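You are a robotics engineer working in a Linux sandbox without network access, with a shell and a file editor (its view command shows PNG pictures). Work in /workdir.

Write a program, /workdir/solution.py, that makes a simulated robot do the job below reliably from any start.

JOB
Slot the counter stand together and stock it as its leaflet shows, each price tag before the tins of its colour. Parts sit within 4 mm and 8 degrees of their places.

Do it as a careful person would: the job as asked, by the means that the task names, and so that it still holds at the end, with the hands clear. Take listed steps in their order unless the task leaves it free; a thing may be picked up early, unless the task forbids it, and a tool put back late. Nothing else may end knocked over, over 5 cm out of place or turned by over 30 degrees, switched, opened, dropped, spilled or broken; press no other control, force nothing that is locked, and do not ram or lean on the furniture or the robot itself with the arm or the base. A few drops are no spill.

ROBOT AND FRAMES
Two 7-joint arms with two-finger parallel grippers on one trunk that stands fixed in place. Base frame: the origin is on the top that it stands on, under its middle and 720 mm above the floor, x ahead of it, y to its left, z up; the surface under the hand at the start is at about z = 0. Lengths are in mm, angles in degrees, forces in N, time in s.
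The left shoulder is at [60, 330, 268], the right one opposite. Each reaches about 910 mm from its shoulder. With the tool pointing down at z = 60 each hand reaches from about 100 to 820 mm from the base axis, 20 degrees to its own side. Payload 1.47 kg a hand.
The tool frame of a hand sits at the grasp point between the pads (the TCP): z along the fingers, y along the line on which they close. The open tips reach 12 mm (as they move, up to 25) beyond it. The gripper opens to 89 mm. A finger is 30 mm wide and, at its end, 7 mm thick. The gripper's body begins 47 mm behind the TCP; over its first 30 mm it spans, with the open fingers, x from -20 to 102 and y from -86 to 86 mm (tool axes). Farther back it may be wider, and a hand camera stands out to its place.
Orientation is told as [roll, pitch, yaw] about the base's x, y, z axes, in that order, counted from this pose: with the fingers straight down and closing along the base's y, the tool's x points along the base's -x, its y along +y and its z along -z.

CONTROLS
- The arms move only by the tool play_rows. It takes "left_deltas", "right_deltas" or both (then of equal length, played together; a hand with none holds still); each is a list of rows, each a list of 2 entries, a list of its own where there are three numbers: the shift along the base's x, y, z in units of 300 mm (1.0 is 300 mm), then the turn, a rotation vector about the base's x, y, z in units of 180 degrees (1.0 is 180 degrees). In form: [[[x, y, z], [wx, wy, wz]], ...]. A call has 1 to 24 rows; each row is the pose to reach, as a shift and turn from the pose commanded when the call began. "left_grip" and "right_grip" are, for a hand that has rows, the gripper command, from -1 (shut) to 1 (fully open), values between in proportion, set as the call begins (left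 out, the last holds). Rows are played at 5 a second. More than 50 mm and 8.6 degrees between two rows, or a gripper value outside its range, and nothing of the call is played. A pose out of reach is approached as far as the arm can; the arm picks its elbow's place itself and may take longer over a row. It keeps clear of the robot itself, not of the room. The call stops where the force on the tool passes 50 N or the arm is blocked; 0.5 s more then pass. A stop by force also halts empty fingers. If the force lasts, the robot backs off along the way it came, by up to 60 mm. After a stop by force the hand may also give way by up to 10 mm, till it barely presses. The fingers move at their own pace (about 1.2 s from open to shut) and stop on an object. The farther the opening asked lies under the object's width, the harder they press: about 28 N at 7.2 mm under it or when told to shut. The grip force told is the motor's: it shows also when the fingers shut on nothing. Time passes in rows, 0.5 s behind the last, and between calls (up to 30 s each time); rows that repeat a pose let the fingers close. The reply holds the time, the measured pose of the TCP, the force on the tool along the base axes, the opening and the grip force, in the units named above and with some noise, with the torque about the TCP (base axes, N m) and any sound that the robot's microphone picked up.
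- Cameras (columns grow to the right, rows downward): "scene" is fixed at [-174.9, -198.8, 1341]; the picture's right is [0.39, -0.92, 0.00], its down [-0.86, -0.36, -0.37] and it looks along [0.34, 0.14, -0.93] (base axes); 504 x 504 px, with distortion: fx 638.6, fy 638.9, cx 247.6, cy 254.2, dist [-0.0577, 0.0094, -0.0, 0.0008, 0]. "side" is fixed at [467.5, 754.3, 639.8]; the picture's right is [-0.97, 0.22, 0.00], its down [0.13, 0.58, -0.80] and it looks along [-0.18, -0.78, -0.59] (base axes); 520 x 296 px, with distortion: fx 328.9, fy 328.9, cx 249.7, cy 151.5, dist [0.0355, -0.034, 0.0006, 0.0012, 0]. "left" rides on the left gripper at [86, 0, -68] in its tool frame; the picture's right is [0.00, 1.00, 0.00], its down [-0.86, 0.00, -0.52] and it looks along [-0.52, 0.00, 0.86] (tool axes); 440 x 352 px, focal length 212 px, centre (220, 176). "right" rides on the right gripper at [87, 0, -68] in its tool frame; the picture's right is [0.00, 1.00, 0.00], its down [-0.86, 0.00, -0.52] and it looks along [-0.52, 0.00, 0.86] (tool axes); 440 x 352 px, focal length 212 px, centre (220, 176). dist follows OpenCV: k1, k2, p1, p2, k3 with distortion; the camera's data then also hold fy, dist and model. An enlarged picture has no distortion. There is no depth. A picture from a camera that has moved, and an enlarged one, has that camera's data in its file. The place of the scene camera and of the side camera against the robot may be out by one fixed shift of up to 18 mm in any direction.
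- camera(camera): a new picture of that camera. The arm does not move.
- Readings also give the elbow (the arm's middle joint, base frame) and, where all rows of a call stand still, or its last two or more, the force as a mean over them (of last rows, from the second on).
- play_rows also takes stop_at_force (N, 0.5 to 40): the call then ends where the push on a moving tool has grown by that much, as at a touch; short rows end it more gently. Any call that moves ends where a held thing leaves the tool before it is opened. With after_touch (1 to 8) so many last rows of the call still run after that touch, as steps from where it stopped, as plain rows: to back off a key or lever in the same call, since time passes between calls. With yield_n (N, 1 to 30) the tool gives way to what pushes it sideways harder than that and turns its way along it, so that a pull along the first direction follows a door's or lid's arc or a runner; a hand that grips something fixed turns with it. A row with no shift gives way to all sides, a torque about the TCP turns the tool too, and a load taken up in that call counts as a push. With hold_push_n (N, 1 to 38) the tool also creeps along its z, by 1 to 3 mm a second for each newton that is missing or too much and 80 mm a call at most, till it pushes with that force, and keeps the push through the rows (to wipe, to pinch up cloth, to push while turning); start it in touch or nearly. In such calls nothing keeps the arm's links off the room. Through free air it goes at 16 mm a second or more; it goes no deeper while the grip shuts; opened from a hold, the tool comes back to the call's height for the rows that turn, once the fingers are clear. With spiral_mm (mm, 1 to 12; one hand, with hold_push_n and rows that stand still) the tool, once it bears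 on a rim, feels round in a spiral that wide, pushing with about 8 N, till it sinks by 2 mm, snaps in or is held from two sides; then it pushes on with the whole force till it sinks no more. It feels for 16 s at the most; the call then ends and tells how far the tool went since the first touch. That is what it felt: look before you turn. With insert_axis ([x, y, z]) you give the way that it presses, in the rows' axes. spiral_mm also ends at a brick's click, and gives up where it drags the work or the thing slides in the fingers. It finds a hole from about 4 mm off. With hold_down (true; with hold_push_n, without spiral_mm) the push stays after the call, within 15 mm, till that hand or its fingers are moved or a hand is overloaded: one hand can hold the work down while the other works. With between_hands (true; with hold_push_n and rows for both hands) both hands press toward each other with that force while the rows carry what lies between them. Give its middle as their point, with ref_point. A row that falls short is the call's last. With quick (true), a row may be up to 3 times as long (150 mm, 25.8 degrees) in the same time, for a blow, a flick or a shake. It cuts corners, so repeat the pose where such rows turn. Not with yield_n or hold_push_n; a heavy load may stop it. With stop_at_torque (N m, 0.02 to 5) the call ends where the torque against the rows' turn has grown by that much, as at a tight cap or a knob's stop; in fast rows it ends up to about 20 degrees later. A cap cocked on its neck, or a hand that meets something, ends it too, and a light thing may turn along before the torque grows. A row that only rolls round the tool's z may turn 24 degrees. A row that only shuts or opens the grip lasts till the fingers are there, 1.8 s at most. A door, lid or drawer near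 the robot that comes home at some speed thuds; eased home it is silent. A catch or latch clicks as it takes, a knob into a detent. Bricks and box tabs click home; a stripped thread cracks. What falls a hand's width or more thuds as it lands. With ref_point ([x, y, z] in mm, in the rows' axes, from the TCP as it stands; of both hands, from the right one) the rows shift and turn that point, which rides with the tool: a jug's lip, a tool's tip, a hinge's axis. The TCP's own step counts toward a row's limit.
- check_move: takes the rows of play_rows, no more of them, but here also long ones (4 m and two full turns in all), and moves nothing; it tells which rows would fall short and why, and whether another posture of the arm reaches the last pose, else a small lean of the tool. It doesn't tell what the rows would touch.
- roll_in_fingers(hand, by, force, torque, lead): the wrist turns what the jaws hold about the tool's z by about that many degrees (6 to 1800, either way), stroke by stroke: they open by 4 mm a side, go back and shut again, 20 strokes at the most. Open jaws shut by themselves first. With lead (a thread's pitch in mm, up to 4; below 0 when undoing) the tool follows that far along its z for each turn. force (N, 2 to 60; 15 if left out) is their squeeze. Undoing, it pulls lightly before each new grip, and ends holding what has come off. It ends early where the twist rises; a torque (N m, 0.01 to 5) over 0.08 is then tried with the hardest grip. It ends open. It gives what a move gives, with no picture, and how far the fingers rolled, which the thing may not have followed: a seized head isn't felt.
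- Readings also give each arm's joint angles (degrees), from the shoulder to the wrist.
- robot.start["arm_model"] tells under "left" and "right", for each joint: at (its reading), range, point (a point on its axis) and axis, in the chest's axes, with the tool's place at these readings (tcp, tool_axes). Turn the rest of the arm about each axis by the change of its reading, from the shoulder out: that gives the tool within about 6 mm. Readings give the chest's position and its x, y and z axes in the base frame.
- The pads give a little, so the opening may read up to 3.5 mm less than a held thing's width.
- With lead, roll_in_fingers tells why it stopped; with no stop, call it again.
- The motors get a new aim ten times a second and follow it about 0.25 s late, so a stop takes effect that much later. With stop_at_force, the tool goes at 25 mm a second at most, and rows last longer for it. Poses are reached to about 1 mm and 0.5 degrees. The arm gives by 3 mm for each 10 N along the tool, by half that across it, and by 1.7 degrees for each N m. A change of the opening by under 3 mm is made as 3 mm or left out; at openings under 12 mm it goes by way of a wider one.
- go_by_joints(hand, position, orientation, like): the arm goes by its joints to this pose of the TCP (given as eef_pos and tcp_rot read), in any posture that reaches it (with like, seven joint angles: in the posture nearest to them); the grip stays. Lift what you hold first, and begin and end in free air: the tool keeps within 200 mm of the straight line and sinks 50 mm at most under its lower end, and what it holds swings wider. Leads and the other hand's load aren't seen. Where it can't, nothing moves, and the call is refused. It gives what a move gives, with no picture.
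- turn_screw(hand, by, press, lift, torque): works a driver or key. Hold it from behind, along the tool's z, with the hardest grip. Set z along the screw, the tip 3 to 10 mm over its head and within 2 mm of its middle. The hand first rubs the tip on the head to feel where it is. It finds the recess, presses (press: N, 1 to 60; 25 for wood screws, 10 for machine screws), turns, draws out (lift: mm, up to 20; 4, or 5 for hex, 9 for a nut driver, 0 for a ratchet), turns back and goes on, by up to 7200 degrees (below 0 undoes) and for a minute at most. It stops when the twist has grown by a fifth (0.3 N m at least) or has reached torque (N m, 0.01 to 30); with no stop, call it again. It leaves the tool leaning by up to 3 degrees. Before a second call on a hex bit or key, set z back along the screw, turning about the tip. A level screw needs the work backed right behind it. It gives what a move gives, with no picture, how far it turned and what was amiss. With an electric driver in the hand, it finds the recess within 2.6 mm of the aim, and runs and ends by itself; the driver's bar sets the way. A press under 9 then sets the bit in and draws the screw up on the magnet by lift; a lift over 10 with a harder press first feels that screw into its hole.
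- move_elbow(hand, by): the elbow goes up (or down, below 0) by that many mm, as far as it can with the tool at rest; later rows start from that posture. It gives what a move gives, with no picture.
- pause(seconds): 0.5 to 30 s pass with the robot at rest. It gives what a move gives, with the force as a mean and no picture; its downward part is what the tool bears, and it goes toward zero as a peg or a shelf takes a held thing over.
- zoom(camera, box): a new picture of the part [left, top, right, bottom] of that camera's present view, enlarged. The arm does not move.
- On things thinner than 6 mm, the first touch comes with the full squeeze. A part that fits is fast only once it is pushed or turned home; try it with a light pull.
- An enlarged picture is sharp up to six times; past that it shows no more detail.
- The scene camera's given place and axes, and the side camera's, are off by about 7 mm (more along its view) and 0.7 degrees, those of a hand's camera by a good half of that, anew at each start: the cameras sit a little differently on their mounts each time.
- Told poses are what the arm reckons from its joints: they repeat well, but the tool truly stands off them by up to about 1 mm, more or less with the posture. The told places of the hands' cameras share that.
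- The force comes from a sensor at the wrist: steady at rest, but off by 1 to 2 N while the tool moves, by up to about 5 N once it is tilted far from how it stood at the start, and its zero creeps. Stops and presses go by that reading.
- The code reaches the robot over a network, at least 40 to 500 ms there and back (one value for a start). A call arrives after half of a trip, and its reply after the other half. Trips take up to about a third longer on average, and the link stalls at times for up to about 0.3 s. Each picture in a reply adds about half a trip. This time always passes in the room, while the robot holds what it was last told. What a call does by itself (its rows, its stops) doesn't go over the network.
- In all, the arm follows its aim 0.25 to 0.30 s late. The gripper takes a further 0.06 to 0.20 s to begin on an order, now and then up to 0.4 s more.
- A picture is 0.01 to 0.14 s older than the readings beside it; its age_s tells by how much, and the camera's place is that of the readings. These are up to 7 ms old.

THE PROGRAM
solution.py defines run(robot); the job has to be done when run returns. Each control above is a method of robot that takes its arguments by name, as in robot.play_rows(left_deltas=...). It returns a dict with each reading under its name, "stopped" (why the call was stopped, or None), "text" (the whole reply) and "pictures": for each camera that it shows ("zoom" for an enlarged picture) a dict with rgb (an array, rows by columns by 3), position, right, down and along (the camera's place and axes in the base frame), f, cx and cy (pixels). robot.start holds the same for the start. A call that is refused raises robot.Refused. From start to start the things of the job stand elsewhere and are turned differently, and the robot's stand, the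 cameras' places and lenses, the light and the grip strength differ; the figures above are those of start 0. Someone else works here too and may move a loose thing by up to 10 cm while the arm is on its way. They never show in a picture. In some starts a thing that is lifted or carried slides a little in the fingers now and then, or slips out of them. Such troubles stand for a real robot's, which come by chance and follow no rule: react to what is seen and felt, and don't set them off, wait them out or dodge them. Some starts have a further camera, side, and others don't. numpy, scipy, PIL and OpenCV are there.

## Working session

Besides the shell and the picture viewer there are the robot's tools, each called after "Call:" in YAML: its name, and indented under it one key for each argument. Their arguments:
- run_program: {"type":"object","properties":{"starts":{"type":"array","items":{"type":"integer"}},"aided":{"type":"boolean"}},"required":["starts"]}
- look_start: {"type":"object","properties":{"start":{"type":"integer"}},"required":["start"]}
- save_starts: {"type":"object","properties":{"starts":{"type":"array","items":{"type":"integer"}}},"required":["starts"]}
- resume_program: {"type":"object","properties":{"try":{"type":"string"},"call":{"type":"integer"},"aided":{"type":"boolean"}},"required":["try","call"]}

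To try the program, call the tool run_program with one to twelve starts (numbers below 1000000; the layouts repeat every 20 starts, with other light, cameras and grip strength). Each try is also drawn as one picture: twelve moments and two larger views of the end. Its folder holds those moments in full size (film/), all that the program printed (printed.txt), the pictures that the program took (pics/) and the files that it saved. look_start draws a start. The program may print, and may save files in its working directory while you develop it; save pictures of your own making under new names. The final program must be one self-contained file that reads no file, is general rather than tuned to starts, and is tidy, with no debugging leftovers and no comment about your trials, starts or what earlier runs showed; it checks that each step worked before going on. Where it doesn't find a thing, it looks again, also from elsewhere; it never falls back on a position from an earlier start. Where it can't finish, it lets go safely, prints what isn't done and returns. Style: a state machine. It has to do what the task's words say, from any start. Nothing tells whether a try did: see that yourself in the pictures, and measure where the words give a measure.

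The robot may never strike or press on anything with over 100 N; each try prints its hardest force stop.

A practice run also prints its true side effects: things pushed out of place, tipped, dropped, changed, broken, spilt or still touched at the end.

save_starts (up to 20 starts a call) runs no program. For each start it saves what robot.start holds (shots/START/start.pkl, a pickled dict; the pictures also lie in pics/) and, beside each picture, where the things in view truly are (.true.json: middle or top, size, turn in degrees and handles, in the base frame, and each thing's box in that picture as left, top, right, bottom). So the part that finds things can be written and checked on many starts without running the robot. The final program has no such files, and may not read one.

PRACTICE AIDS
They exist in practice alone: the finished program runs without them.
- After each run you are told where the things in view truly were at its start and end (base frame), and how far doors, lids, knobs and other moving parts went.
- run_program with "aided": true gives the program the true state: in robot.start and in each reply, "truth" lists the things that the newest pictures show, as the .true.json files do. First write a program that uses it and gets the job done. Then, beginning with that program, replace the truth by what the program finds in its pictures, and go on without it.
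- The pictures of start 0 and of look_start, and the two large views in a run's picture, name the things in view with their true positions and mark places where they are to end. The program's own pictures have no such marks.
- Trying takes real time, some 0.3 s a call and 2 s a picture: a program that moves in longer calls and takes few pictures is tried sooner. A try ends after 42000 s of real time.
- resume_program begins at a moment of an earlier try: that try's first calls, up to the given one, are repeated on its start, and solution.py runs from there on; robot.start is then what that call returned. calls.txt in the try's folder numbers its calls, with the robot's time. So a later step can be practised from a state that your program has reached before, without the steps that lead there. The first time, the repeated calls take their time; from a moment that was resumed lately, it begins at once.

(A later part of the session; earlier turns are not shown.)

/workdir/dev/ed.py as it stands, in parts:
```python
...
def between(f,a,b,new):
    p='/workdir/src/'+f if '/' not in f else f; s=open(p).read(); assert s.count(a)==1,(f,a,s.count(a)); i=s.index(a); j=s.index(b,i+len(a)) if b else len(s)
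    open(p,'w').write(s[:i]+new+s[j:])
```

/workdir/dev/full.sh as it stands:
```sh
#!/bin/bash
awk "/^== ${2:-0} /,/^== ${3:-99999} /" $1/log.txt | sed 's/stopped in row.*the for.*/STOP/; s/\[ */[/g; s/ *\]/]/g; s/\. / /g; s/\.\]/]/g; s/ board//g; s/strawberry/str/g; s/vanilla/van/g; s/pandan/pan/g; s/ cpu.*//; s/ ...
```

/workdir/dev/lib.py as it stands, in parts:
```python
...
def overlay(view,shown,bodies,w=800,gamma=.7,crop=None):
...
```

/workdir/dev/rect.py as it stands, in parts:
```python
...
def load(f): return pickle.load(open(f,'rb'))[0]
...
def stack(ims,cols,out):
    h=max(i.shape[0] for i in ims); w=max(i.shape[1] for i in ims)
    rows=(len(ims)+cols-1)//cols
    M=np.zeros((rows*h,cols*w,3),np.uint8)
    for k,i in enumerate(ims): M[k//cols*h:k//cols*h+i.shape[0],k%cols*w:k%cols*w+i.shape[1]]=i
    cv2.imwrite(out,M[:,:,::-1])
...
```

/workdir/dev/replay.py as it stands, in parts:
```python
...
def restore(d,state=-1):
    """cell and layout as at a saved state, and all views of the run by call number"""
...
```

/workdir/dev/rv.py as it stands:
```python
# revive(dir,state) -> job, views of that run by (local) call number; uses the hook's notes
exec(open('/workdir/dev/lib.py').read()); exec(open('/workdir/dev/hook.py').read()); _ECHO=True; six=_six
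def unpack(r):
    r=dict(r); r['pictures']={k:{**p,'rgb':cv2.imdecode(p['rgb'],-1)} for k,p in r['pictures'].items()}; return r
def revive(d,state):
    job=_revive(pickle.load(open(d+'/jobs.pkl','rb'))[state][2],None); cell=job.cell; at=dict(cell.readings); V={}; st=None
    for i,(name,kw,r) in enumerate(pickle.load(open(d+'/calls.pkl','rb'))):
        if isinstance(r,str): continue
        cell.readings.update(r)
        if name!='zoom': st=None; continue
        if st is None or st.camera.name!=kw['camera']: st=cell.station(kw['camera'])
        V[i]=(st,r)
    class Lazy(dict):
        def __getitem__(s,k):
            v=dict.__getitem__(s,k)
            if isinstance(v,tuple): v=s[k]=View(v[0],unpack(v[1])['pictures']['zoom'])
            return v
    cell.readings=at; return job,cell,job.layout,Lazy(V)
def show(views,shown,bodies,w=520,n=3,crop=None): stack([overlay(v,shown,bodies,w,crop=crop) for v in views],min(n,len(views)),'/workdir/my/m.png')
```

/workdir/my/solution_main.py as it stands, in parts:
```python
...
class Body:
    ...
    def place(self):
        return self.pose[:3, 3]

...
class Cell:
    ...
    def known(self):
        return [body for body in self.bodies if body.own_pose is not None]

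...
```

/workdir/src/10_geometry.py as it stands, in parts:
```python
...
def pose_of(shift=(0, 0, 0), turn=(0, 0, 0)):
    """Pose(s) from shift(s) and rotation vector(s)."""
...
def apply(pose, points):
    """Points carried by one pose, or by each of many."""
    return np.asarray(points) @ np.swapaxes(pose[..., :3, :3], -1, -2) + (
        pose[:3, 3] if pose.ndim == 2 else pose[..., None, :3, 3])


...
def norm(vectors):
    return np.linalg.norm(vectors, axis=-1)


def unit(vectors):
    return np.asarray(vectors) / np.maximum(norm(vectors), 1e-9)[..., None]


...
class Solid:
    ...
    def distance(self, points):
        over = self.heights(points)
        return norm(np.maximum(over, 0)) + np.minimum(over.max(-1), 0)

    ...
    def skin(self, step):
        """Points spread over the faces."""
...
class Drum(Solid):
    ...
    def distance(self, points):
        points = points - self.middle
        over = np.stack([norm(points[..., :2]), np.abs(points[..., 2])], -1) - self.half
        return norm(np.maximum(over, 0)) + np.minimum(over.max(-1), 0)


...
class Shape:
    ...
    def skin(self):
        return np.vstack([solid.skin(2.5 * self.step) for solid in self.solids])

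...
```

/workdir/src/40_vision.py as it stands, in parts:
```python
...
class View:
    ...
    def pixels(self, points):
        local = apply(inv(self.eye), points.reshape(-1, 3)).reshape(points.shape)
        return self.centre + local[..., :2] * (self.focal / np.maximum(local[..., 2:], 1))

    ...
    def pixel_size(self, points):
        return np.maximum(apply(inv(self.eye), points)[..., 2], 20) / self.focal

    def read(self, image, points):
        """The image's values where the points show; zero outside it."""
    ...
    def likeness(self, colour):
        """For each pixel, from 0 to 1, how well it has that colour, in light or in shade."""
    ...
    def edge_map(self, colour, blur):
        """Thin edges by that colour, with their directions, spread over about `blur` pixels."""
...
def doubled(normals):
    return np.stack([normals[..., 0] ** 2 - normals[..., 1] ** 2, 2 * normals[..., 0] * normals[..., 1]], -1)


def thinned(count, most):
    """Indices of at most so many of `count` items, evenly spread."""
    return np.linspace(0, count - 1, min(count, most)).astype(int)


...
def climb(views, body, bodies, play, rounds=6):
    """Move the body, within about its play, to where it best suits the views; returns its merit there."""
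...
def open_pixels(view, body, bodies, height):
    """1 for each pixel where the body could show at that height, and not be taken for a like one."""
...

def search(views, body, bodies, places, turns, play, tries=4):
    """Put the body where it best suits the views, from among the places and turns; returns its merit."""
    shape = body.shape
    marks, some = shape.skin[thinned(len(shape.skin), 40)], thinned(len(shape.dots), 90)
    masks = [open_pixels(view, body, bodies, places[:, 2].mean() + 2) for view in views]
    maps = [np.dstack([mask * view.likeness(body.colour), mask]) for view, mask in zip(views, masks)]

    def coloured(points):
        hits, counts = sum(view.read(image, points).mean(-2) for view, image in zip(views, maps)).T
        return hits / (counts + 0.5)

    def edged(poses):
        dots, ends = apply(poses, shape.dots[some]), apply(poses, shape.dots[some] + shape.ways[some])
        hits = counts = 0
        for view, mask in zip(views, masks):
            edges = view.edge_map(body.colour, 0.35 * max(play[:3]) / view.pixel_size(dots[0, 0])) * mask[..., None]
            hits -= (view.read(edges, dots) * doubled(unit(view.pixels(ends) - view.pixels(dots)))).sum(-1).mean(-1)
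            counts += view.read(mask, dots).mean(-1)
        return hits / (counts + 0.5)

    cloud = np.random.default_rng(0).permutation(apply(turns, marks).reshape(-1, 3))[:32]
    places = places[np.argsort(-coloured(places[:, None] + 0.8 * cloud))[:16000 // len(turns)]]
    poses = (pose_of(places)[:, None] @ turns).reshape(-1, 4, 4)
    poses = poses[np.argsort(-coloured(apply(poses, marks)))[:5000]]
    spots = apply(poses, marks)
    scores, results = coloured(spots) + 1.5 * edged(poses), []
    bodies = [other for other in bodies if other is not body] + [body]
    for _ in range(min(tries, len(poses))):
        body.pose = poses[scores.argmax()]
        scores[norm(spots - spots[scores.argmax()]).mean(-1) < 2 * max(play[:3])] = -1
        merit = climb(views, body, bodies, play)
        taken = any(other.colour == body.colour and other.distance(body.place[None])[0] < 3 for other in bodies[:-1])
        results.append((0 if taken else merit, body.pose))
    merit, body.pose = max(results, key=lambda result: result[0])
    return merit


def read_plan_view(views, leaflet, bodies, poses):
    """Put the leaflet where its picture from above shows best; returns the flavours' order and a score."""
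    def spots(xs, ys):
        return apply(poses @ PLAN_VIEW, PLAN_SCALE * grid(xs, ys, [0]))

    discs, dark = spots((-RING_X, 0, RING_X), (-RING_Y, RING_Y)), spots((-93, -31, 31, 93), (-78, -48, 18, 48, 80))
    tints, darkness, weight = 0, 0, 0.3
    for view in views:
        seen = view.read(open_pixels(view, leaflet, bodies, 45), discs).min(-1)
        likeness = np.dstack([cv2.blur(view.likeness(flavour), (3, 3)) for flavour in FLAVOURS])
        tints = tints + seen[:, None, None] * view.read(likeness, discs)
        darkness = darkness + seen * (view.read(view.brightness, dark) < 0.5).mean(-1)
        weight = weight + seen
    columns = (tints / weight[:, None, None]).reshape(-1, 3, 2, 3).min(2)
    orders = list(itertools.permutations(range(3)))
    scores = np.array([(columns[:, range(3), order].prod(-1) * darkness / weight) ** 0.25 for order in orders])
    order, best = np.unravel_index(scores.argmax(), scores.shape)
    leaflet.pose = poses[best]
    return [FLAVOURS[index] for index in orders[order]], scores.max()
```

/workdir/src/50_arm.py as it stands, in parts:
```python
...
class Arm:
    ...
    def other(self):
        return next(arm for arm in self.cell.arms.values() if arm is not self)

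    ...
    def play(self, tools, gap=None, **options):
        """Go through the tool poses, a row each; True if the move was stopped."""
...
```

```bash
cd /workdir && cat src/10_geometry.py src/60_cell.py
```

```text
"""Slot the counter stand together and stock it as its leaflet shows.

The program keeps a 3-D model of the table top, which it fits to the edges and
colours in its pictures, and plans every grip and arm move against that model.
A state machine (class Job, at the end) takes the parts in the leaflet's order.
Lengths are in mm, angles in degrees, forces in N; poses are 4 x 4 matrices.
"""
import itertools
from contextlib import suppress
from dataclasses import dataclass, replace
from enum import Enum
from functools import cached_property, lru_cache

import cv2
import numpy as np
from scipy.optimize import least_squares
from scipy.sparse.csgraph import dijkstra
from scipy.spatial import ConvexHull
from scipy.spatial.transform import Rotation

# ---------------------------------------------------------------- geometry

X, Y, Z = np.eye(3)


def pose_of(shift=(0, 0, 0), turn=(0, 0, 0)):
    """Pose(s) from shift(s) and rotation vector(s)."""
    shift, turn = np.broadcast_arrays(np.asarray(shift, float), np.asarray(turn, float))
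    pose = np.zeros(shift.shape[:-1] + (4, 4))
    axes = Rotation.from_rotvec(turn.reshape(-1, 3).copy(), degrees=True).as_matrix()
    pose[..., :3, :3] = axes.reshape(shift.shape[:-1] + (3, 3))
    pose[..., :3, 3] = shift
    pose[..., 3, 3] = 1
    return pose


def yaws(*values):
    return pose_of(turn=np.outer(np.concatenate(values), Z))


def frame(origin, y_axis, z_axis):
    """Pose with the given z axis, and its y axis as near as can be to the given one."""
    z_axis = unit(z_axis)
    x_axis = unit(np.cross(y_axis, z_axis))
    pose = np.eye(4)
    pose[:3] = np.column_stack([x_axis, np.cross(z_axis, x_axis), z_axis, origin])
    return pose


def turn_of(pose):
    return Rotation.from_matrix(pose[..., :3, :3]).as_rotvec(degrees=True)


def heading(pose):
    return np.degrees(np.arctan2(pose[1, 0], pose[0, 0]))


def moved(pose, shift):
    """The pose shifted along the base's axes."""
    return pose_of(shift) @ pose


def apart(first, second):
    """Distance and angle between two poses."""
    step = inv(first) @ second
    return norm(step[..., :3, 3]), norm(turn_of(step))


def apply(pose, points):
    """Points carried by one pose, or by each of many."""
    return np.asarray(points) @ np.swapaxes(pose[..., :3, :3], -1, -2) + (
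        pose[:3, 3] if pose.ndim == 2 else pose[..., None, :3, 3])


def inv(pose):
    return np.linalg.inv(pose)


def norm(vectors):
    return np.linalg.norm(vectors, axis=-1)


def unit(vectors):
    return np.asarray(vectors) / np.maximum(norm(vectors), 1e-9)[..., None]


def angle(first, second):
    return np.degrees(np.arccos(np.clip(np.sum(unit(first) * unit(second), -1), -1, 1)))


def grid(*values):
    """All combinations of the values, one to a row."""
    return np.stack(np.meshgrid(*values, indexing="ij"), -1).reshape(-1, len(values)).astype(float)


def span(reach, step):
    """Values from -reach to reach, with 0 among them."""
    count = int(np.ceil(reach / step))
    return np.linspace(-reach, reach, 2 * count + 1)


class Solid:
    """A convex piece of a shape, given by its corners."""

    def __init__(self, corners):
        self.corners = np.asarray(corners, float)
        self.planes = np.unique(ConvexHull(self.corners).equations.round(5) + 0.0, axis=0)

    def heights(self, points):
        return points @ self.planes[:, :3].T + self.planes[:, 3]

    def distance(self, points):
        over = self.heights(points)
        return norm(np.maximum(over, 0)) + np.minimum(over.max(-1), 0)

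    def lines(self):
        on = np.abs(self.heights(self.corners)) < 0.02
        return [self.corners[[i, j]] for i, j in itertools.combinations(range(len(on)), 2)
                if (on[i] & on[j]).sum() >= 2]

    def hides(self, eye, points, grown):
        """Whether the solid, grown by so much, lies between the eye and each point."""
        start, end = self.heights(eye) - grown, self.heights(points) - grown
        with np.errstate(divide="ignore", invalid="ignore"):
            crossing = start / (start - end)
        enter = np.where(start > 0, crossing, 0).max(-1)
        leave = np.where(end > 0, crossing, 1).min(-1)
        return (enter < leave) & ~((start > 0) & (end > 0)).any(-1)

    def skin(self, step):
        """Points spread over the faces."""
        points = []
        for plane, height in zip(self.planes, self.heights(self.corners).T):
            ring = self.corners[np.abs(height) < 0.02]
            side = ring[1:][np.argmin(norm(ring[1:] - ring[0]))] - ring[0]
            face = frame(ring[0], side, plane[:3])
            flat = apply(inv(face), ring)
            low, size = flat.min(0), np.ptp(flat, axis=0)
            counts = np.maximum(np.round(size / step), 1)
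            spots = apply(face, low + size * (grid(*map(np.arange, counts)) + 0.5) / counts)
            points.append(spots[self.heights(spots).max(-1) < 0.05])
        return np.vstack(points)


class Drum(Solid):
    """An upright cylinder."""

    def __init__(self, radius, low, high, x=0, y=0):
        super().__init__(np.vstack([circle(x, y, z, radius, 20)[:-1] for z in (low, high)]))
        self.middle, self.half = np.array([x, y, (low + high) / 2]), [radius, (high - low) / 2]

    def distance(self, points):
        points = points - self.middle
        over = np.stack([norm(points[..., :2]), np.abs(points[..., 2])], -1) - self.half
        return norm(np.maximum(over, 0)) + np.minimum(over.max(-1), 0)


def box(xs, ys, zs):
    return Solid(grid(xs, ys, zs))


def slab(outline, ys):
    """A convex outline in x and z, drawn out along y."""
    return Solid([(x, y, z) for x, z in outline for y in ys])


def circle(x, y, z, radius, count=36):
    turns = np.linspace(0, 2 * np.pi, count + 1)
    return np.column_stack([x + radius * np.cos(turns), y + radius * np.sin(turns), turns * 0 + z])


def dotted(lines, step):
    """Points along polylines, and the lines' directions there."""
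    points, ways = [np.zeros((0, 3))], [np.zeros((0, 3))]
    for line in lines:
        line = np.asarray(line, float)
        for start, end in zip(line[:-1], line[1:]):
            count = int(norm(end - start) / step + 0.6)
            points.append(start + np.outer((np.arange(count) + 0.5) / max(count, 1), end - start))
            ways.append(np.tile(unit(end - start), (count, 1)))
    return np.vstack(points), np.vstack(ways)


class Shape:
    """Solids (for sight lines and clearance) and the edges that show in a picture."""

    def __init__(self, solids, lines=(), step=4.0):
        self.solids, self.step = solids, step
        self.dots, self.ways = dotted(lines, step)
        self.corners = np.vstack([solid.corners for solid in solids])
        self.low, self.high = self.corners.min(0), self.corners.max(0)

    def edges(self, eye):
        return self.dots, self.ways

    @cached_property
    def skin(self):
        return np.vstack([solid.skin(2.5 * self.step) for solid in self.solids])

    @cached_property
    def feelers(self):
        """Points that stand for the shape when its clearance is reckoned."""
        lines = [line for solid in self.solids for line in solid.lines()]
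        return np.vstack([self.corners, dotted(lines, 2 * self.step)[0], self.skin])

    def distance(self, points, within):
        """Distance of each point from the shape; only a lower bound beyond `within`."""
        distance = np.maximum(self.low - points, points - self.high).max(-1)
        near = distance < within
        if near.any():
            distance[near] = np.min([solid.distance(points[near]) for solid in self.solids], 0)
        return distance

    def hides(self, eye, points, grown):
        hidden = np.zeros(len(points), bool)
        rays = unit(points - eye)
        miss = norm(np.cross((self.low + self.high) / 2 - eye, rays))
        near = miss < norm(self.high - self.low) / 2 + grown + 1
        if near.any():
            hidden[near] = np.any([solid.hides(eye, points[near], grown)
                                   for solid in self.solids], 0)
        return hidden


# -------------------------------------------------------------------- cell

class Cell:
    """The robot, its cameras, and the model of what stands round it."""

    def __init__(self, robot):
        self.robot, self.readings = robot, dict(robot.start)
        self.arms = {hand: Arm(self, hand) for hand in HANDS}
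        self.cameras = {name: Camera(name, picture) for name, picture in robot.start["pictures"].items()}
        self.mounts = {hand: inv(arm.tool) @ self.cameras[hand].whole.eye for hand, arm in self.arms.items()}
        self.bodies = [Body("pole", POLE, pose=np.eye(4))]
        self.keep_out = [HEAD, LOW_ZONE, TALL_ZONE]

    def call(self, control, **arguments):
        try:
            reply = getattr(self.robot, control)(**arguments)
        except self.robot.Refused as refusal:
            raise Setback(f"{control} was refused: {refusal}") from refusal
        self.readings.update(reply)
        for arm in self.arms.values():
            if arm.load is not None:
                arm.load.pose = arm.tool @ arm.hold
        return reply

    def known(self):
        return [body for body in self.bodies if body.own_pose is not None]

    def obstacles(self):
        loads = [arm.load for arm in self.arms.values()]
        return [body for body in self.known() if body not in loads] + [
            Body("zone", shape, pose=np.eye(4)) for shape in self.keep_out]

    def station(self, name):
        camera = self.cameras[name]
        if name in HANDS:
            camera.whole.station.pose = self.arms[name].tool @ self.mounts[name]
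        return Station(camera, camera.whole.station.pose,
                       [screen for arm in self.arms.values() for screen in arm.screens()])

    def shoot(self, station, points=None, grain=0.5):
        """Up to four enlarged views that cover the points, at about `grain` mm a pixel or finer."""
        whole = station.camera.whole
        boxes = [np.r_[0, 0, whole.size]]
        if points is not None:
            pixels, margin = whole.pixels(points), 2 + 8 / whole.pixel_size(points.mean(0))
            low = np.clip(pixels.min(0) - margin, 0, whole.size)
            size = np.clip(pixels.max(0) + margin, 0, whole.size) - low
            zoom = np.clip(whole.pixel_size(points.mean(0)) / grain, 1, 6)
            counts = np.clip(np.ceil(size * zoom / whole.size - 0.2), 1, 2)
            half = whole.size * np.clip((size / counts / whole.size).max(), 1 / 6, 1) / 2
            middles = np.clip(low + (grid(*map(np.arange, counts)) + 0.5) * size / counts, half, whole.size - half)
            boxes = np.hstack([middles - half, middles + half])
        return [View(station, self.call("zoom", camera=station.camera.name, box=box.tolist())["pictures"]["zoom"])
                for box in boxes]

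    def viewpoints(self, arm, points, towards):
        """Postures from which the arm's camera sees the points, each with a cost, the best first."""
        middle = (points.min(0) + points.max(0)) / 2
        nearest = max(1.7 * norm(points - middle).max(), 190)
        ways = grid(np.arange(0, 360, 20), (15, 30, 45, 60))
        ways = np.vstack([Rotation.from_euler("ZY", ways, degrees=True).apply(Z), unit(towards)])
        offsets = np.vstack([ways * (nearest + more) for more in (0, 70, 160, 270)])
        bodies = [*self.known(), Balls(*arm_balls(arm.other.hand, arm.other.joints)), *arm.other.screens()[1:]]
        here = arm.tool @ self.mounts[arm.hand]
        into_tool = inv(self.mounts[arm.hand] @ pose_of(turn=10 * X))
        rolls = pose_of(turn=np.outer(np.arange(0, 360, 20), Z))
        joints, costs = [], []
        for index, offset in enumerate([here[:3, 3] - middle, *offsets]):
            astray = angle(offset, np.array(towards)).min()
            if astray > 75:
                continue
            tools = frame(middle + offset, X, -offset) @ rolls @ into_tool if index else arm.tool[None]
            postures = posture(arm.hand, tools) if index else arm.joints[None]
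            usable = ~np.isnan(postures[:, 0])
            if not usable.any():
                continue
            hidden = np.any([body.hides(middle + offset, points, -0.3) for body in bodies], 0)
            local = apply(inv(tools[usable] @ self.mounts[arm.hand]), points)
            beside = (np.abs(local[..., :2] / np.maximum(local[..., 2:], 1) + (0, 0.2)) > (1, 0.62)).any(-1)
            joints.append(postures[usable])
            costs.append(astray + 90 * (hidden | beside).mean(-1) + 0.03 * norm(offset) + 10 * bool(index)
                         + 0.05 * np.abs(postures[usable] - arm.joints).max(-1)
                         + 0.1 * angle(tools[usable, :3, 2], -Z)
                         + 0.08 * np.maximum(SENSE[arm.hand] * tools[usable, 1, 3], 0))
        if not costs:
            return []
        joints, costs = np.vstack(joints), np.concatenate(costs)
        return [(costs[index], arm, joints[index]) for index in np.argsort(costs)]

    def look(self, points, towards, arms=None, busy=None):
        """Bring a hand's camera to where it sees the points, from about one of the directions.

        With `busy`, the other arm stays where it is and keeps room for these postures.
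        """
        choices = [choice for arm in arms or self.arms.values()
                   for choice in self.viewpoints(arm, points[thinned(len(points), 60)], towards)]
        tries = 0
        for _, arm, joints in sorted(choices, key=lambda choice: choice[0]):
            if busy is not None and arm.other.elbow_room(busy, joints).min() < 35:
                continue
            if np.array_equal(joints, arm.joints):
                return self.station(arm.hand)
            if tries < 5 and arm.room(joints[None], busy is None)[0] > 35:
                tries += 1
                if arm.route(joints, busy is None) is not None:
                    arm.travel(joints)
                    return self.station(arm.hand)
        raise Unseen("no place to look from")
```

```bash
cd /workdir && dev/full.sh runs/022_start20 2 4 60 | awk '{printf "%s %s %s %s | ", $1,$2,$3,$4}'; echo; cat dev/replay.py; cat dev/lib.py | head -50; grep -n "^==\|search\|SETBACK" runs/013_start20/log.txt | awk 'NR>95' | cut -c1-110 | grep -n -i -A12 "slipped" | head -40
```

```text
== 2 inspect t | # 4 go_b l | # 5 zoom left | # 6 go_b l | # 7 zoom left | # 8 zoom left | # 9 zoom left | # 10 zoom left | # 11 go_b r | # 12 go_b r | # 13 go_b r | # 14 zoom right | # 15 zoom right | # 16 zoom right | # 17 zoom right | == 3 choose t | # 18 go_b r | # 19 go_b r | # 20 go_b r | # 21 go_b l | # 22 zoom left | # 23 zoom left | # 24 zoom left | # 25 zoom left | # 26 go_b l | # 27 go_b l | # 28 zoom left | # 29 zoom left | # 30 zoom left | # 31 zoom left | follow stand foot 0.51 | search stand foot 8 | follow rack 0.74 [-0.5 | search rack 8 merit | search side 8 merit | search side 8 merit | search side 8 merit | # 32 go_b l | # 33 zoom scene | # 34 zoom scene | # 35 zoom scene | # 36 zoom scene | search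 side 4 merit | search side 4 merit | search side 4 merit | MOVE header left cost | == 4 reach t | 
# usage: replay.py runs/dir [extra.py ...]; replays the recorded replies through the current source
exec(open('/workdir/dev/lib.py').read())
def unpack(r):
    r=dict(r); r['pictures']={k:{**p,'rgb':cv2.imdecode(p['rgb'],-1)} for k,p in r['pictures'].items()}; return r
class End(BaseException): pass
class Fake:
    class Refused(Exception): pass
    def __init__(s,d,stop=None): s.calls=pickle.load(open(d+'/calls.pkl','rb'))[:stop]; s.start=unpack(s.calls[0][2]); s.i=0
    def __getattr__(s,name):
        def f(**kw):
            s.i+=1
            if s.i>=len(s.calls): raise End('end of record')
            n,k,r=s.calls[s.i]
            if n!=name: raise End(f'call {s.i}: {name} but recorded {n}')
            if isinstance(r,str): raise s.Refused(r)
            return unpack(r)
        return f
def note(*a): pass
def _six(p): return np.r_[p[:3,3],Rotation.from_matrix(p[:3,:3]).as_euler('xyz',degrees=True)]
six=_six
def restore(d,state=-1):
    """cell and layout as at a saved state, and all views of the run by call number"""
    f=Fake(d); cell=Cell(f); lay=Layout(cell); label,n,cams,bodies=pickle.load(open(d+'/states.pkl','rb'))[state]; V={}; st=None
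    for k,(p,c) in cams.items(): cell.cameras[k].pose,cell.cameras[k].cast=p,c
    at=dict(cell.readings)
    for i,(name,kw,r) in enumerate(f.calls):
        if isinstance(r,str): continue
        cell.readings.update(r)
        if i<n: at=dict(cell.readings)
        if name!='zoom': st=None; continue
        if st is None or st.camera.name!=kw['camera']: st=cell.station(kw['camera'])
        V[i]=View(st,unpack(r)['pictures']['zoom'])
    cell.readings=at; cell.keep_out=[HEAD]
    for b,(name,p,based) in zip(cell.bodies,bodies):
        b.pose=p
        if based: b.rest_on(lay.foot)
    return cell,lay,V
_search=search
def search(views,body,*a,**k):
    t=time.process_time(); m=_search(views,body,*a,**k); print('search',body.name,len(views),'merit %.2f'%m,six(body.pose).round(1),(np.array(support(views,body,[*{*a[0],body}]))*100).round(),'cpu %.1f'%(time.process_time()-t)); return m
def overview(V): return [V[k] for k in sorted(V)[:4]]+[v for v in V.values() if v.camera.name!='scene' and abs(v.focal-v.camera.whole.focal)<2]
def set_truth(lay,k):
    T=truth(k); used=set()
    for b in lay.parts:
        w=b.name.split()
        t=[t for t in T if w[0] in t['name'] and t['name'].endswith(w[1]) and id(t) not in used][0]; used.add(id(t))
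        b.pose=tpose(t,np.mean(t['foot_top_z'])); b.t=t
import glob,pickle,sys,time,os
sys.path.insert(0,'/workdir/dev')
from rect import stack
for f in sorted(glob.glob('/workdir/src/*.py')): exec(compile(open(f).read(),f,'exec'))
np.set_printoptions(suppress=True,precision=2,linewidth=170)
def six(p): return np.r_[p[:3,3],turn_of(p)]
def overlay(view,shown,bodies,w=800,gamma=.7,crop=None):
    im=(255*(np.clip(view.rgb,0,255)/255)**gamma).astype(np.uint8); o=np.zeros(2)
    if crop is not None:
        px=view.pixels(crop); lo=np.clip(px.min(0)-10,0,view.size-20).astype(int); hi=np.clip(px.max(0)+10,lo+20,view.size).astype(int); im=im[lo[1]:hi[1],lo[0]:hi[0]]; o=lo
    s=w/max(im.shape[:2]); im=cv2.resize(im,None,fx=s,fy=s,interpolation=cv2.INTER_CUBIC if s>1 else cv2.INTER_AREA)
    for b in shown:
        d,_,ok=view.match(b,bodies,0.8)
        for p,k in zip((view.pixels(apply(b.pose,d))-o+.5)*s-.5,ok): cv2.circle(im,tuple(int(v) for v in np.rint(p*8)),6,(0,255,0) if k else (255,0,255),-1,cv2.LINE_AA,3)
    return im
def tpose(t,z=None): return pose_of([*t['centre'][:2],t['centre'][2] if z is None else z],[0,0,t['yaw']])
import json
def support(views, body, bodies):
    """What shares of the body's edges and of its skin the views bear out, and what share they see."""
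    edges = np.concatenate([view.match(body, bodies, 0.8)[2] for view in views])
    skin = apply(body.pose, body.shape.skin)
    colour = np.concatenate([view.read(view.likeness(body.colour), skin[view.sees(skin, bodies, body)])
                             for view in views])
    return edges.sum() / max(len(edges), 1), colour.sum() / max(len(colour), 1), len(edges) / len(body.shape.dots)


def truth(k):
    T={}
    for f in sorted(glob.glob(f'/workdir/shots/{k%20}/pics/*.true.json')):
        j=json.load(open(f)); j=j if isinstance(j,list) else j.get('things',j)
        for t in j: T[(t['name'],tuple(t['centre']))]=t
    return list(T.values())
```

```bash
cd /workdir && cat src/20_models.py
```

```text
# --------------------------------------------------------- shapes of things
# Loose parts have their origin in their middle, the other things under it.
# x runs along a thing, y from its front to its back, z upward.

FLAVOURS = ("strawberry", "pandan", "vanilla")
PLATE_TOP, STEP_TOP, GROOVE_TOP, RING_HEIGHT = 12.0, 45.0, 26.0, 8.0
GROOVE_X, RING_X, RING_Y = 105.0, 62.0, 33.0
TIN_RADIUS, TIN_HEIGHT = 22.5, 95.0
TAG_HALF, TAG_BRIDGE = np.array([22.0, 5.0, 13.5]), 5.0
RACK_TOP, RACK_PITCH, TRAY_TOP, RAIL_Y, RAIL_TOP = 8.0, 44.0, 4.0, -75.0, 34.0
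SLOT_HALF, MOUTH_HALF, MOUTH_DEPTH = 2.9, 4.9, 3.5
SIDE_SLOTS = {"front": (-66, -23.5), "middle": (0, 3.5), "header": (66, 29)}  # x, z of the floor
SHEET = pose_of(2 * Z, 60 * X)
PLAN_VIEW, PLAN_SCALE = SHEET @ pose_of((100, 47, 0)), 0.392  # the leaflet's picture "from above"
CROSS_BOARDS = {"front": (40, 18), "middle": (47, 22), "header": (155, 38)}  # height, slot depth


def drawn_out(outline, half):
    """The edges of an outline in x and z that is drawn out along y."""
    closed = outline + outline[:1]
    return ([[(x, y, z) for x, z in closed] for y in (-half, half)]
            + [[(x, -half, z), (x, half, z)] for x, z in outline])


def slot(x, floor, rim):
    """The outline of a slot with a chamfered mouth; rim(x) is the board's edge."""
    inward = MOUTH_DEPTH * np.sign(floor - rim(x))
    left, right = ([(x + side * MOUTH_HALF, rim(x + side * MOUTH_HALF)),
                    (x + side * SLOT_HALF, rim(x + side * SLOT_HALF) + inward),
                    (x + side * SLOT_HALF, floor)] for side in (-1, 1))
    return left + right[::-1]


def side_rim(x):
    return 23 + 0.425 * x


def side_board():
    outline = [(80, side_rim(80)), (80, -57), (-80, -57), (-80, side_rim(-80))]
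    slots = [point for x, floor in SIDE_SLOTS.values() for point in slot(x, floor, side_rim)]
    return Shape([slab(outline, (-2.5, 2.5))], drawn_out(outline + slots, 2.5), step=3)


def cross_board(height, depth):
    half = height / 2
    outline = [(125, -half), (125, half), (-125, half), (-125, -half)]
    slots = [point for x in (-GROOVE_X, GROOVE_X) for point in slot(x, depth - half, lambda _: -half)]
    return Shape([slab(outline, (-2.5, 2.5))], drawn_out(outline + slots, 2.5), step=3)


def tag_shape():
    length, width, height = TAG_HALF
    outline = [(width, height), (-width, height)] + slot(0, height - TAG_BRIDGE, lambda _: -height)
    lines = [np.array(line)[:, [1, 0, 2]] for line in drawn_out(outline, length)]
    solids = [box((-length, length), (-width, width), (height - TAG_BRIDGE, height))]
    solids += [box((-length, length), (side * SLOT_HALF, side * width), (-height, height))
               for side in (-1, 1)]
    return Shape(solids, lines, step=1.6)


class TinShape(Shape):
    def __init__(self):
        half = TIN_HEIGHT / 2
        super().__init__([Drum(TIN_RADIUS, -half, half)],
                         [circle(0, 0, z, TIN_RADIUS, 48) for z in (-half, half)], step=3)

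    def edges(self, eye):
        """Its rims, and the two lines where its wall turns away from the eye."""
        spread = np.arccos(min(TIN_RADIUS / max(norm(eye[:2]), 1e-6), 1))
        turns = np.arctan2(eye[1], eye[0]) + np.array([-spread, spread] if spread > 0.3 else [])
        dots, ways = dotted([[(TIN_RADIUS * np.cos(turn), TIN_RADIUS * np.sin(turn), z)
                              for z in (self.low[2], self.high[2])] for turn in turns], 4)
        return np.vstack([self.dots, dots]), np.vstack([self.ways, ways])


def foot_shape():
    blocks = [box((-124.8, 124.8), (-87.8, 87.8), (0.7, PLATE_TOP - 0.7)),
              box((-91.8, 91.8), (6.7, 60.6), (PLATE_TOP, STEP_TOP))]
    for x in (-GROOVE_X, GROOVE_X):
        for side in (-1, 1):
            blocks += [box((x + side * 4.9, x + side * 6.9), (-80.8, 80.8), (PLATE_TOP, GROOVE_TOP)),
                       box((x - 6.9, x + 6.9), (side * 82.8, side * 85.8), (PLATE_TOP, GROOVE_TOP))]
    lines = [line for block in blocks for line in block.lines()]
    rings = []
    for x in (-RING_X, 0, RING_X):
        for y, floor in ((-RING_Y, PLATE_TOP), (RING_Y, STEP_TOP)):
            rings.append(Drum(26.7, floor, floor + RING_HEIGHT, x, y))
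            lines += [circle(x, y, floor + RING_HEIGHT, 26.7), circle(x, y, floor + RING_HEIGHT, 25.3),
                      circle(x, y, floor, 26.7)]
    return Shape(blocks + rings, lines)


def rack_shape():
    plate = box((-128, 128), (-105, 105), (0, RACK_TOP))
    holders = [box((-60, 60), (row * RACK_PITCH - 7, row * RACK_PITCH + 7), (RACK_TOP, 26))
               for row in range(-2, 3)]
    return Shape([plate] + holders, plate.lines(), step=5)


def tray_shape():
    rail = box((-114, 114), (RAIL_Y - 2.5, RAIL_Y + 2.5), (TRAY_TOP, RAIL_TOP))
    solids, lines = [box((-119, 119), (-99, 99), (0, TRAY_TOP)), rail], rail.lines()
    for side in (-1, 1):
        solids += [box((side * 115, side * 120), (-100, 100), (2, 10)),
                   box((-120, 120), (side * 95, side * 100), (2, 10))]
        for z in (2, 9):
            lines += [[(side * 120, -85, z), (side * 120, 85, z)],
                      [(-105, side * 100, z), (105, side * 100, z)]]
    return Shape(solids, lines, step=5)


def leaflet_shape():
    """A sloping sheet with ruled panels, from the middle of its lower edge."""
    lines = [apply(SHEET, [(-210, y, 0), (210, y, 0)]) for y in (94, 182, 270, 304)]
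    lines += [apply(SHEET, [(x, 94, 0), (x, 270, 0)]) for x in (-200, -100, 0, 100, 200)]
    lines += [apply(PLAN_VIEW, PLAN_SCALE * grid((-125, 125), (-88, 88), [0])[[0, 1, 3, 2, 0]])]
    corners = np.vstack([apply(SHEET, grid((-210, 210), (0, 304), [0])), grid((-210, 210), [193], [0])])
    return Shape([Solid(corners)], lines, step=6)


FOOT, RACK, TRAY = foot_shape(), rack_shape(), tray_shape()
SIDE, TAG, TIN = side_board(), tag_shape(), TinShape()
CROSS = {name: cross_board(*size) for name, size in CROSS_BOARDS.items()}
LEAFLET = leaflet_shape()
# Two stacked crates, from under their corner that is nearest to the stand, with the lower one's edges.
CRATES = Shape([box((-8, 600), (-8, 400), (0, 500))],
               [[(80, 42, 0), (330, 42, 0)], [(52, 70, 0), (52, 300, 0)],
                [(30, 0, 236), (300, 0, 236)], [(0, 30, 236), (0, 300, 236)]], step=20)
CARTON = Shape([box((425, 800), (-380, 0), (0, 460))])  # it stands beside the crates, in their frame
POLE = Shape([box((-95, 72), (-26, 26), (0, 145)), Drum(48, 0, 60), box((-55, 5), (-22, 22), (145, 740))])
HEAD = Shape([box((-130, 90), (-90, 90), (740, 1000))])
# Where low things and tall things may stand, as long as they haven't been seen.
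LOW_ZONE = Shape([box((90, 900), (-900, 900), (0, 170))])
TALL_ZONE = Shape([box((390, 900), (-900, 900), (0, 280)), box((380, 900), (-900, -120), (0, 490)),
                   box((40, 900), (-900, -600), (0, 450))])


class Body:
    """A thing in the model; once built into the stand, it goes with its `base`, the foot."""

    def __init__(self, name, shape, colour=None, pose=None):
        self.name, self.shape, self.colour = name, shape, colour
        self.base, self.own_pose = None, pose

    @property
    def pose(self):
        return self.own_pose if self.base is None else self.base.pose @ self.own_pose

    @pose.setter
    def pose(self, pose):
        self.own_pose = pose if self.base is None else inv(self.base.pose) @ pose

    def rest_on(self, base):
        pose, self.base = self.pose, base
        self.pose = pose

    @property
    def place(self):
        return self.pose[:3, 3]

    @property
    def corners(self):
        return apply(self.pose, self.shape.corners)

    def distance(self, points, within=60):
        return self.shape.distance(apply(inv(self.pose), points), within)

    def hides(self, eye, points, grown):
        back = inv(self.pose)
        return self.shape.hides(apply(back, eye), apply(back, points), grown)
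```

```bash
cd /workdir && cat > /tmp/e.py <<'E'
exec(open('dev/ed.py').read())
between('src/40_vision.py','def search(views','def read_plan_view','''def search(views, body, bodies, places, turns, play, tries=4):
    """Put the body where it best suits the views, from among the places and turns; returns its merit."""
    shape, chance = body.shape, np.random.default_rng(0)
    marks, some = shape.skin[thinned(len(shape.skin), 40)], thinned(len(shape.dots), 90)
    masks = [open_pixels(view, body, bodies, places[:, 2].mean() + 2) for view in views]
    maps = [np.dstack([mask * view.likeness(body.colour), mask]) for view, mask in zip(views, masks)]

    def coloured(points):
        hits, counts = sum(view.read(image, points).mean(-2) for view, image in zip(views, maps)).T
        return hits / (counts + 0.5)

    def rated(poses):
        dots, ends = apply(poses, shape.dots[some]), apply(poses, shape.dots[some] + shape.ways[some])
        hits = counts = 0
        for view, mask in zip(views, masks):
            edges = view.edge_map(body.colour, 0.35 * max(play[:3]) / view.pixel_size(dots[0, 0])) * mask[..., None]
            hits -= (view.read(edges, dots) * doubled(unit(view.pixels(ends) - view.pixels(dots)))).sum(-1).mean(-1)
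            counts += view.read(mask, dots).mean(-1)
        return coloured(apply(poses, marks)) + 1.5 * hits / (counts + 0.5)

    cloud = chance.permutation(apply(turns, marks).reshape(-1, 3))[:32]
    places = places[np.argsort(-coloured(places[:, None] + 0.8 * cloud))[:max(16000 // len(turns), NP)]]
    poses = (pose_of(places)[:, None] @ turns).reshape(-1, 4, 4)
    poses = poses[np.argsort(-coloured(apply(poses, marks)))[:5000]]
    scores, results = rated(poses), []
    for turn, count in enumerate(COUNTS if min(play[3:5]) > 5 else ()):
        steps = chance.normal(size=(count, 3000 // count, 6)) * play * 0.85**turn
        steps[:, 0] = 0
        poses = poses[np.argsort(-scores)[:count], None] @ pose_of(steps[..., :3], steps[..., 3:])
        scores = rated(poses.reshape(-1, 4, 4)).reshape(count, -1)
        poses, scores = poses[range(count), scores.argmax(-1)], scores.max(-1)
    spots, bodies = apply(poses, marks), [other for other in bodies if other is not body] + [body]
    for _ in range(min(tries, len(poses))):
        body.pose = poses[scores.argmax()]
        scores[norm(spots - spots[scores.argmax()]).mean(-1) < 2 * max(play[:3])] = -1
        merit = climb(views, body, bodies, play)
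        taken = any(other.colour == body.colour and other.distance(body.place[None])[0] < 3 for other in bodies[:-1])
        results.append((0 if taken else merit, body.pose))
    merit, body.pose = max(results, key=lambda result: result[0])
    return merit

NP=100; COUNTS=(300,200,150,100,60,40,30,20)

''')
E
cat dev/ed.py; python3 /tmp/e.py; grep -n "def read_plan_view" src/40_vision.py; grep -n "^==\|zoom\|SETB" runs/013_start20/log.txt | tail -60 | awk '{printf "%s %s %s %s|", $2,$3,$4,$6}'
cat > /tmp/t1.py <<'E'
exec(open('dev/rv.py').read())
job,cell,lay,V=revive('runs/022_start20',3)
views=[V[i] for i in (22,23,24,25,28,29,30,31)]
part=[p for p in lay.parts if p.own_pose is None][0]
near=lay.last_seen[part][:3,3]
T=pose_of(turn=Rotation.random(600,0).as_rotvec(degrees=True))
for vs in (views,views+[V[i] for i in (33,34,35,36)]):
    search(vs,part,cell.known(),lay.places(15,np.arange(10,140,15),near,260),T,np.array([9,9,9,10,10,10]))
show([V[i] for i in (22,23,24,25,28,29,30,31)],[part],cell.known(),300,4)
E
python3 /tmp/t1.py
```

```text
import sys
def sub(f,a,b,n=1):
    p='/workdir/src/'+f if '/' not in f else f; s=open(p).read()
    assert s.count(a)>=1,(f,a[:60])
    assert n==0 or s.count(a)==n,(f,a[:60],s.count(a))
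    open(p,'w').write(s.replace(a,b))
def between(f,a,b,new):
    p='/workdir/src/'+f if '/' not in f else f; s=open(p).read(); assert s.count(a)==1,(f,a,s.count(a)); i=s.index(a); j=s.index(b,i+len(a)) if b else len(s)
    open(p,'w').write(s[:i]+new+s[j:])
309:def read_plan_view(views, leaflet, bodies, poses):
9 release t side|10 check t side|11 choose t |12 reach t header|13 grasp t header|14 slide t header|15 lower t header|16 release t header|17 check t header|18 choose t |19 reach t side|20 grasp t side|21 carry t side|22 aim t side|23 lower t side|24 release t side|25 check t side|26 choose t |27 reach t header|28 grasp t header|29 carry t header|SETBACK the left was|30 recover t header|SETBACK the header slipped|31 recover t header|32 choose t |SETBACK there is way|33 recover t header|34 choose t |SETBACK there is way|35 recover t header|36 choose t |SETBACK there is way|37 recover t header|38 choose t |SETBACK there is way|39 recover t header|40 choose t |SETBACK there is way|41 recover t header|42 choose t |SETBACK there is way|43 recover t header|44 choose t |SETBACK there is way|45 recover t header|46 choose t |SETBACK there is way|47 recover t header|48 choose t |SETBACK there is way|49 recover t header|50 choose t |SETBACK there is way|51 recover t header|52 choose t |SETBACK there is way|53 recover t header|54 choose t |55 give_up t header|search side board 8 merit 0.73 [380.  -43.8  54.8  89.4  -0.2  61.3] [97.3 98.  66.4] cpu 11.73
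search side board 12 merit 0.69 [379.1 -43.5  55.   90.6   0.2  61. ] [ 95.8  97.6 149.8] cpu 18.34
```

```bash
cd /workdir && cat > /tmp/t2.py <<'E'
exec(open('dev/replay.py').read())
S=pickle.load(open('runs/013_start20/states.pkl','rb')); print([(s[0],s[1]) for s in S[29:35]])
cell,lay,V=restore('runs/013_start20',32)
ks=[k for k in sorted(V) if S[32][1]<=k<S[33][1]]; print([(k,V[k].camera.name) for k in ks])
views=[V[k] for k in ks]
part=lay.boards[0]
T=pose_of(turn=Rotation.random(600,0).as_rotvec(degrees=True))
search(views,part,cell.known(),lay.places(15,np.arange(10,140,15),np.array([400,150.]),260),T,np.array([9,9,9,10,10,10]))
stack([overlay(v,[part],cell.known(),300) for v in views[:8]],4,'/workdir/my/m.png')
E
python3 /tmp/t2.py
```

```text
[('carry', 178), ('recover', 180), ('recover', 180), ('choose', 181), ('recover', 191), ('choose', 192)]
[(182, 'left'), (183, 'left'), (184, 'left'), (185, 'left'), (187, 'left'), (188, 'left'), (189, 'left'), (190, 'left')]
search header board 8 merit 0.71 [430.4 135.9  64.7 -33.6  -0.1 101.8] [98. 86. 74.] cpu 15.0
```

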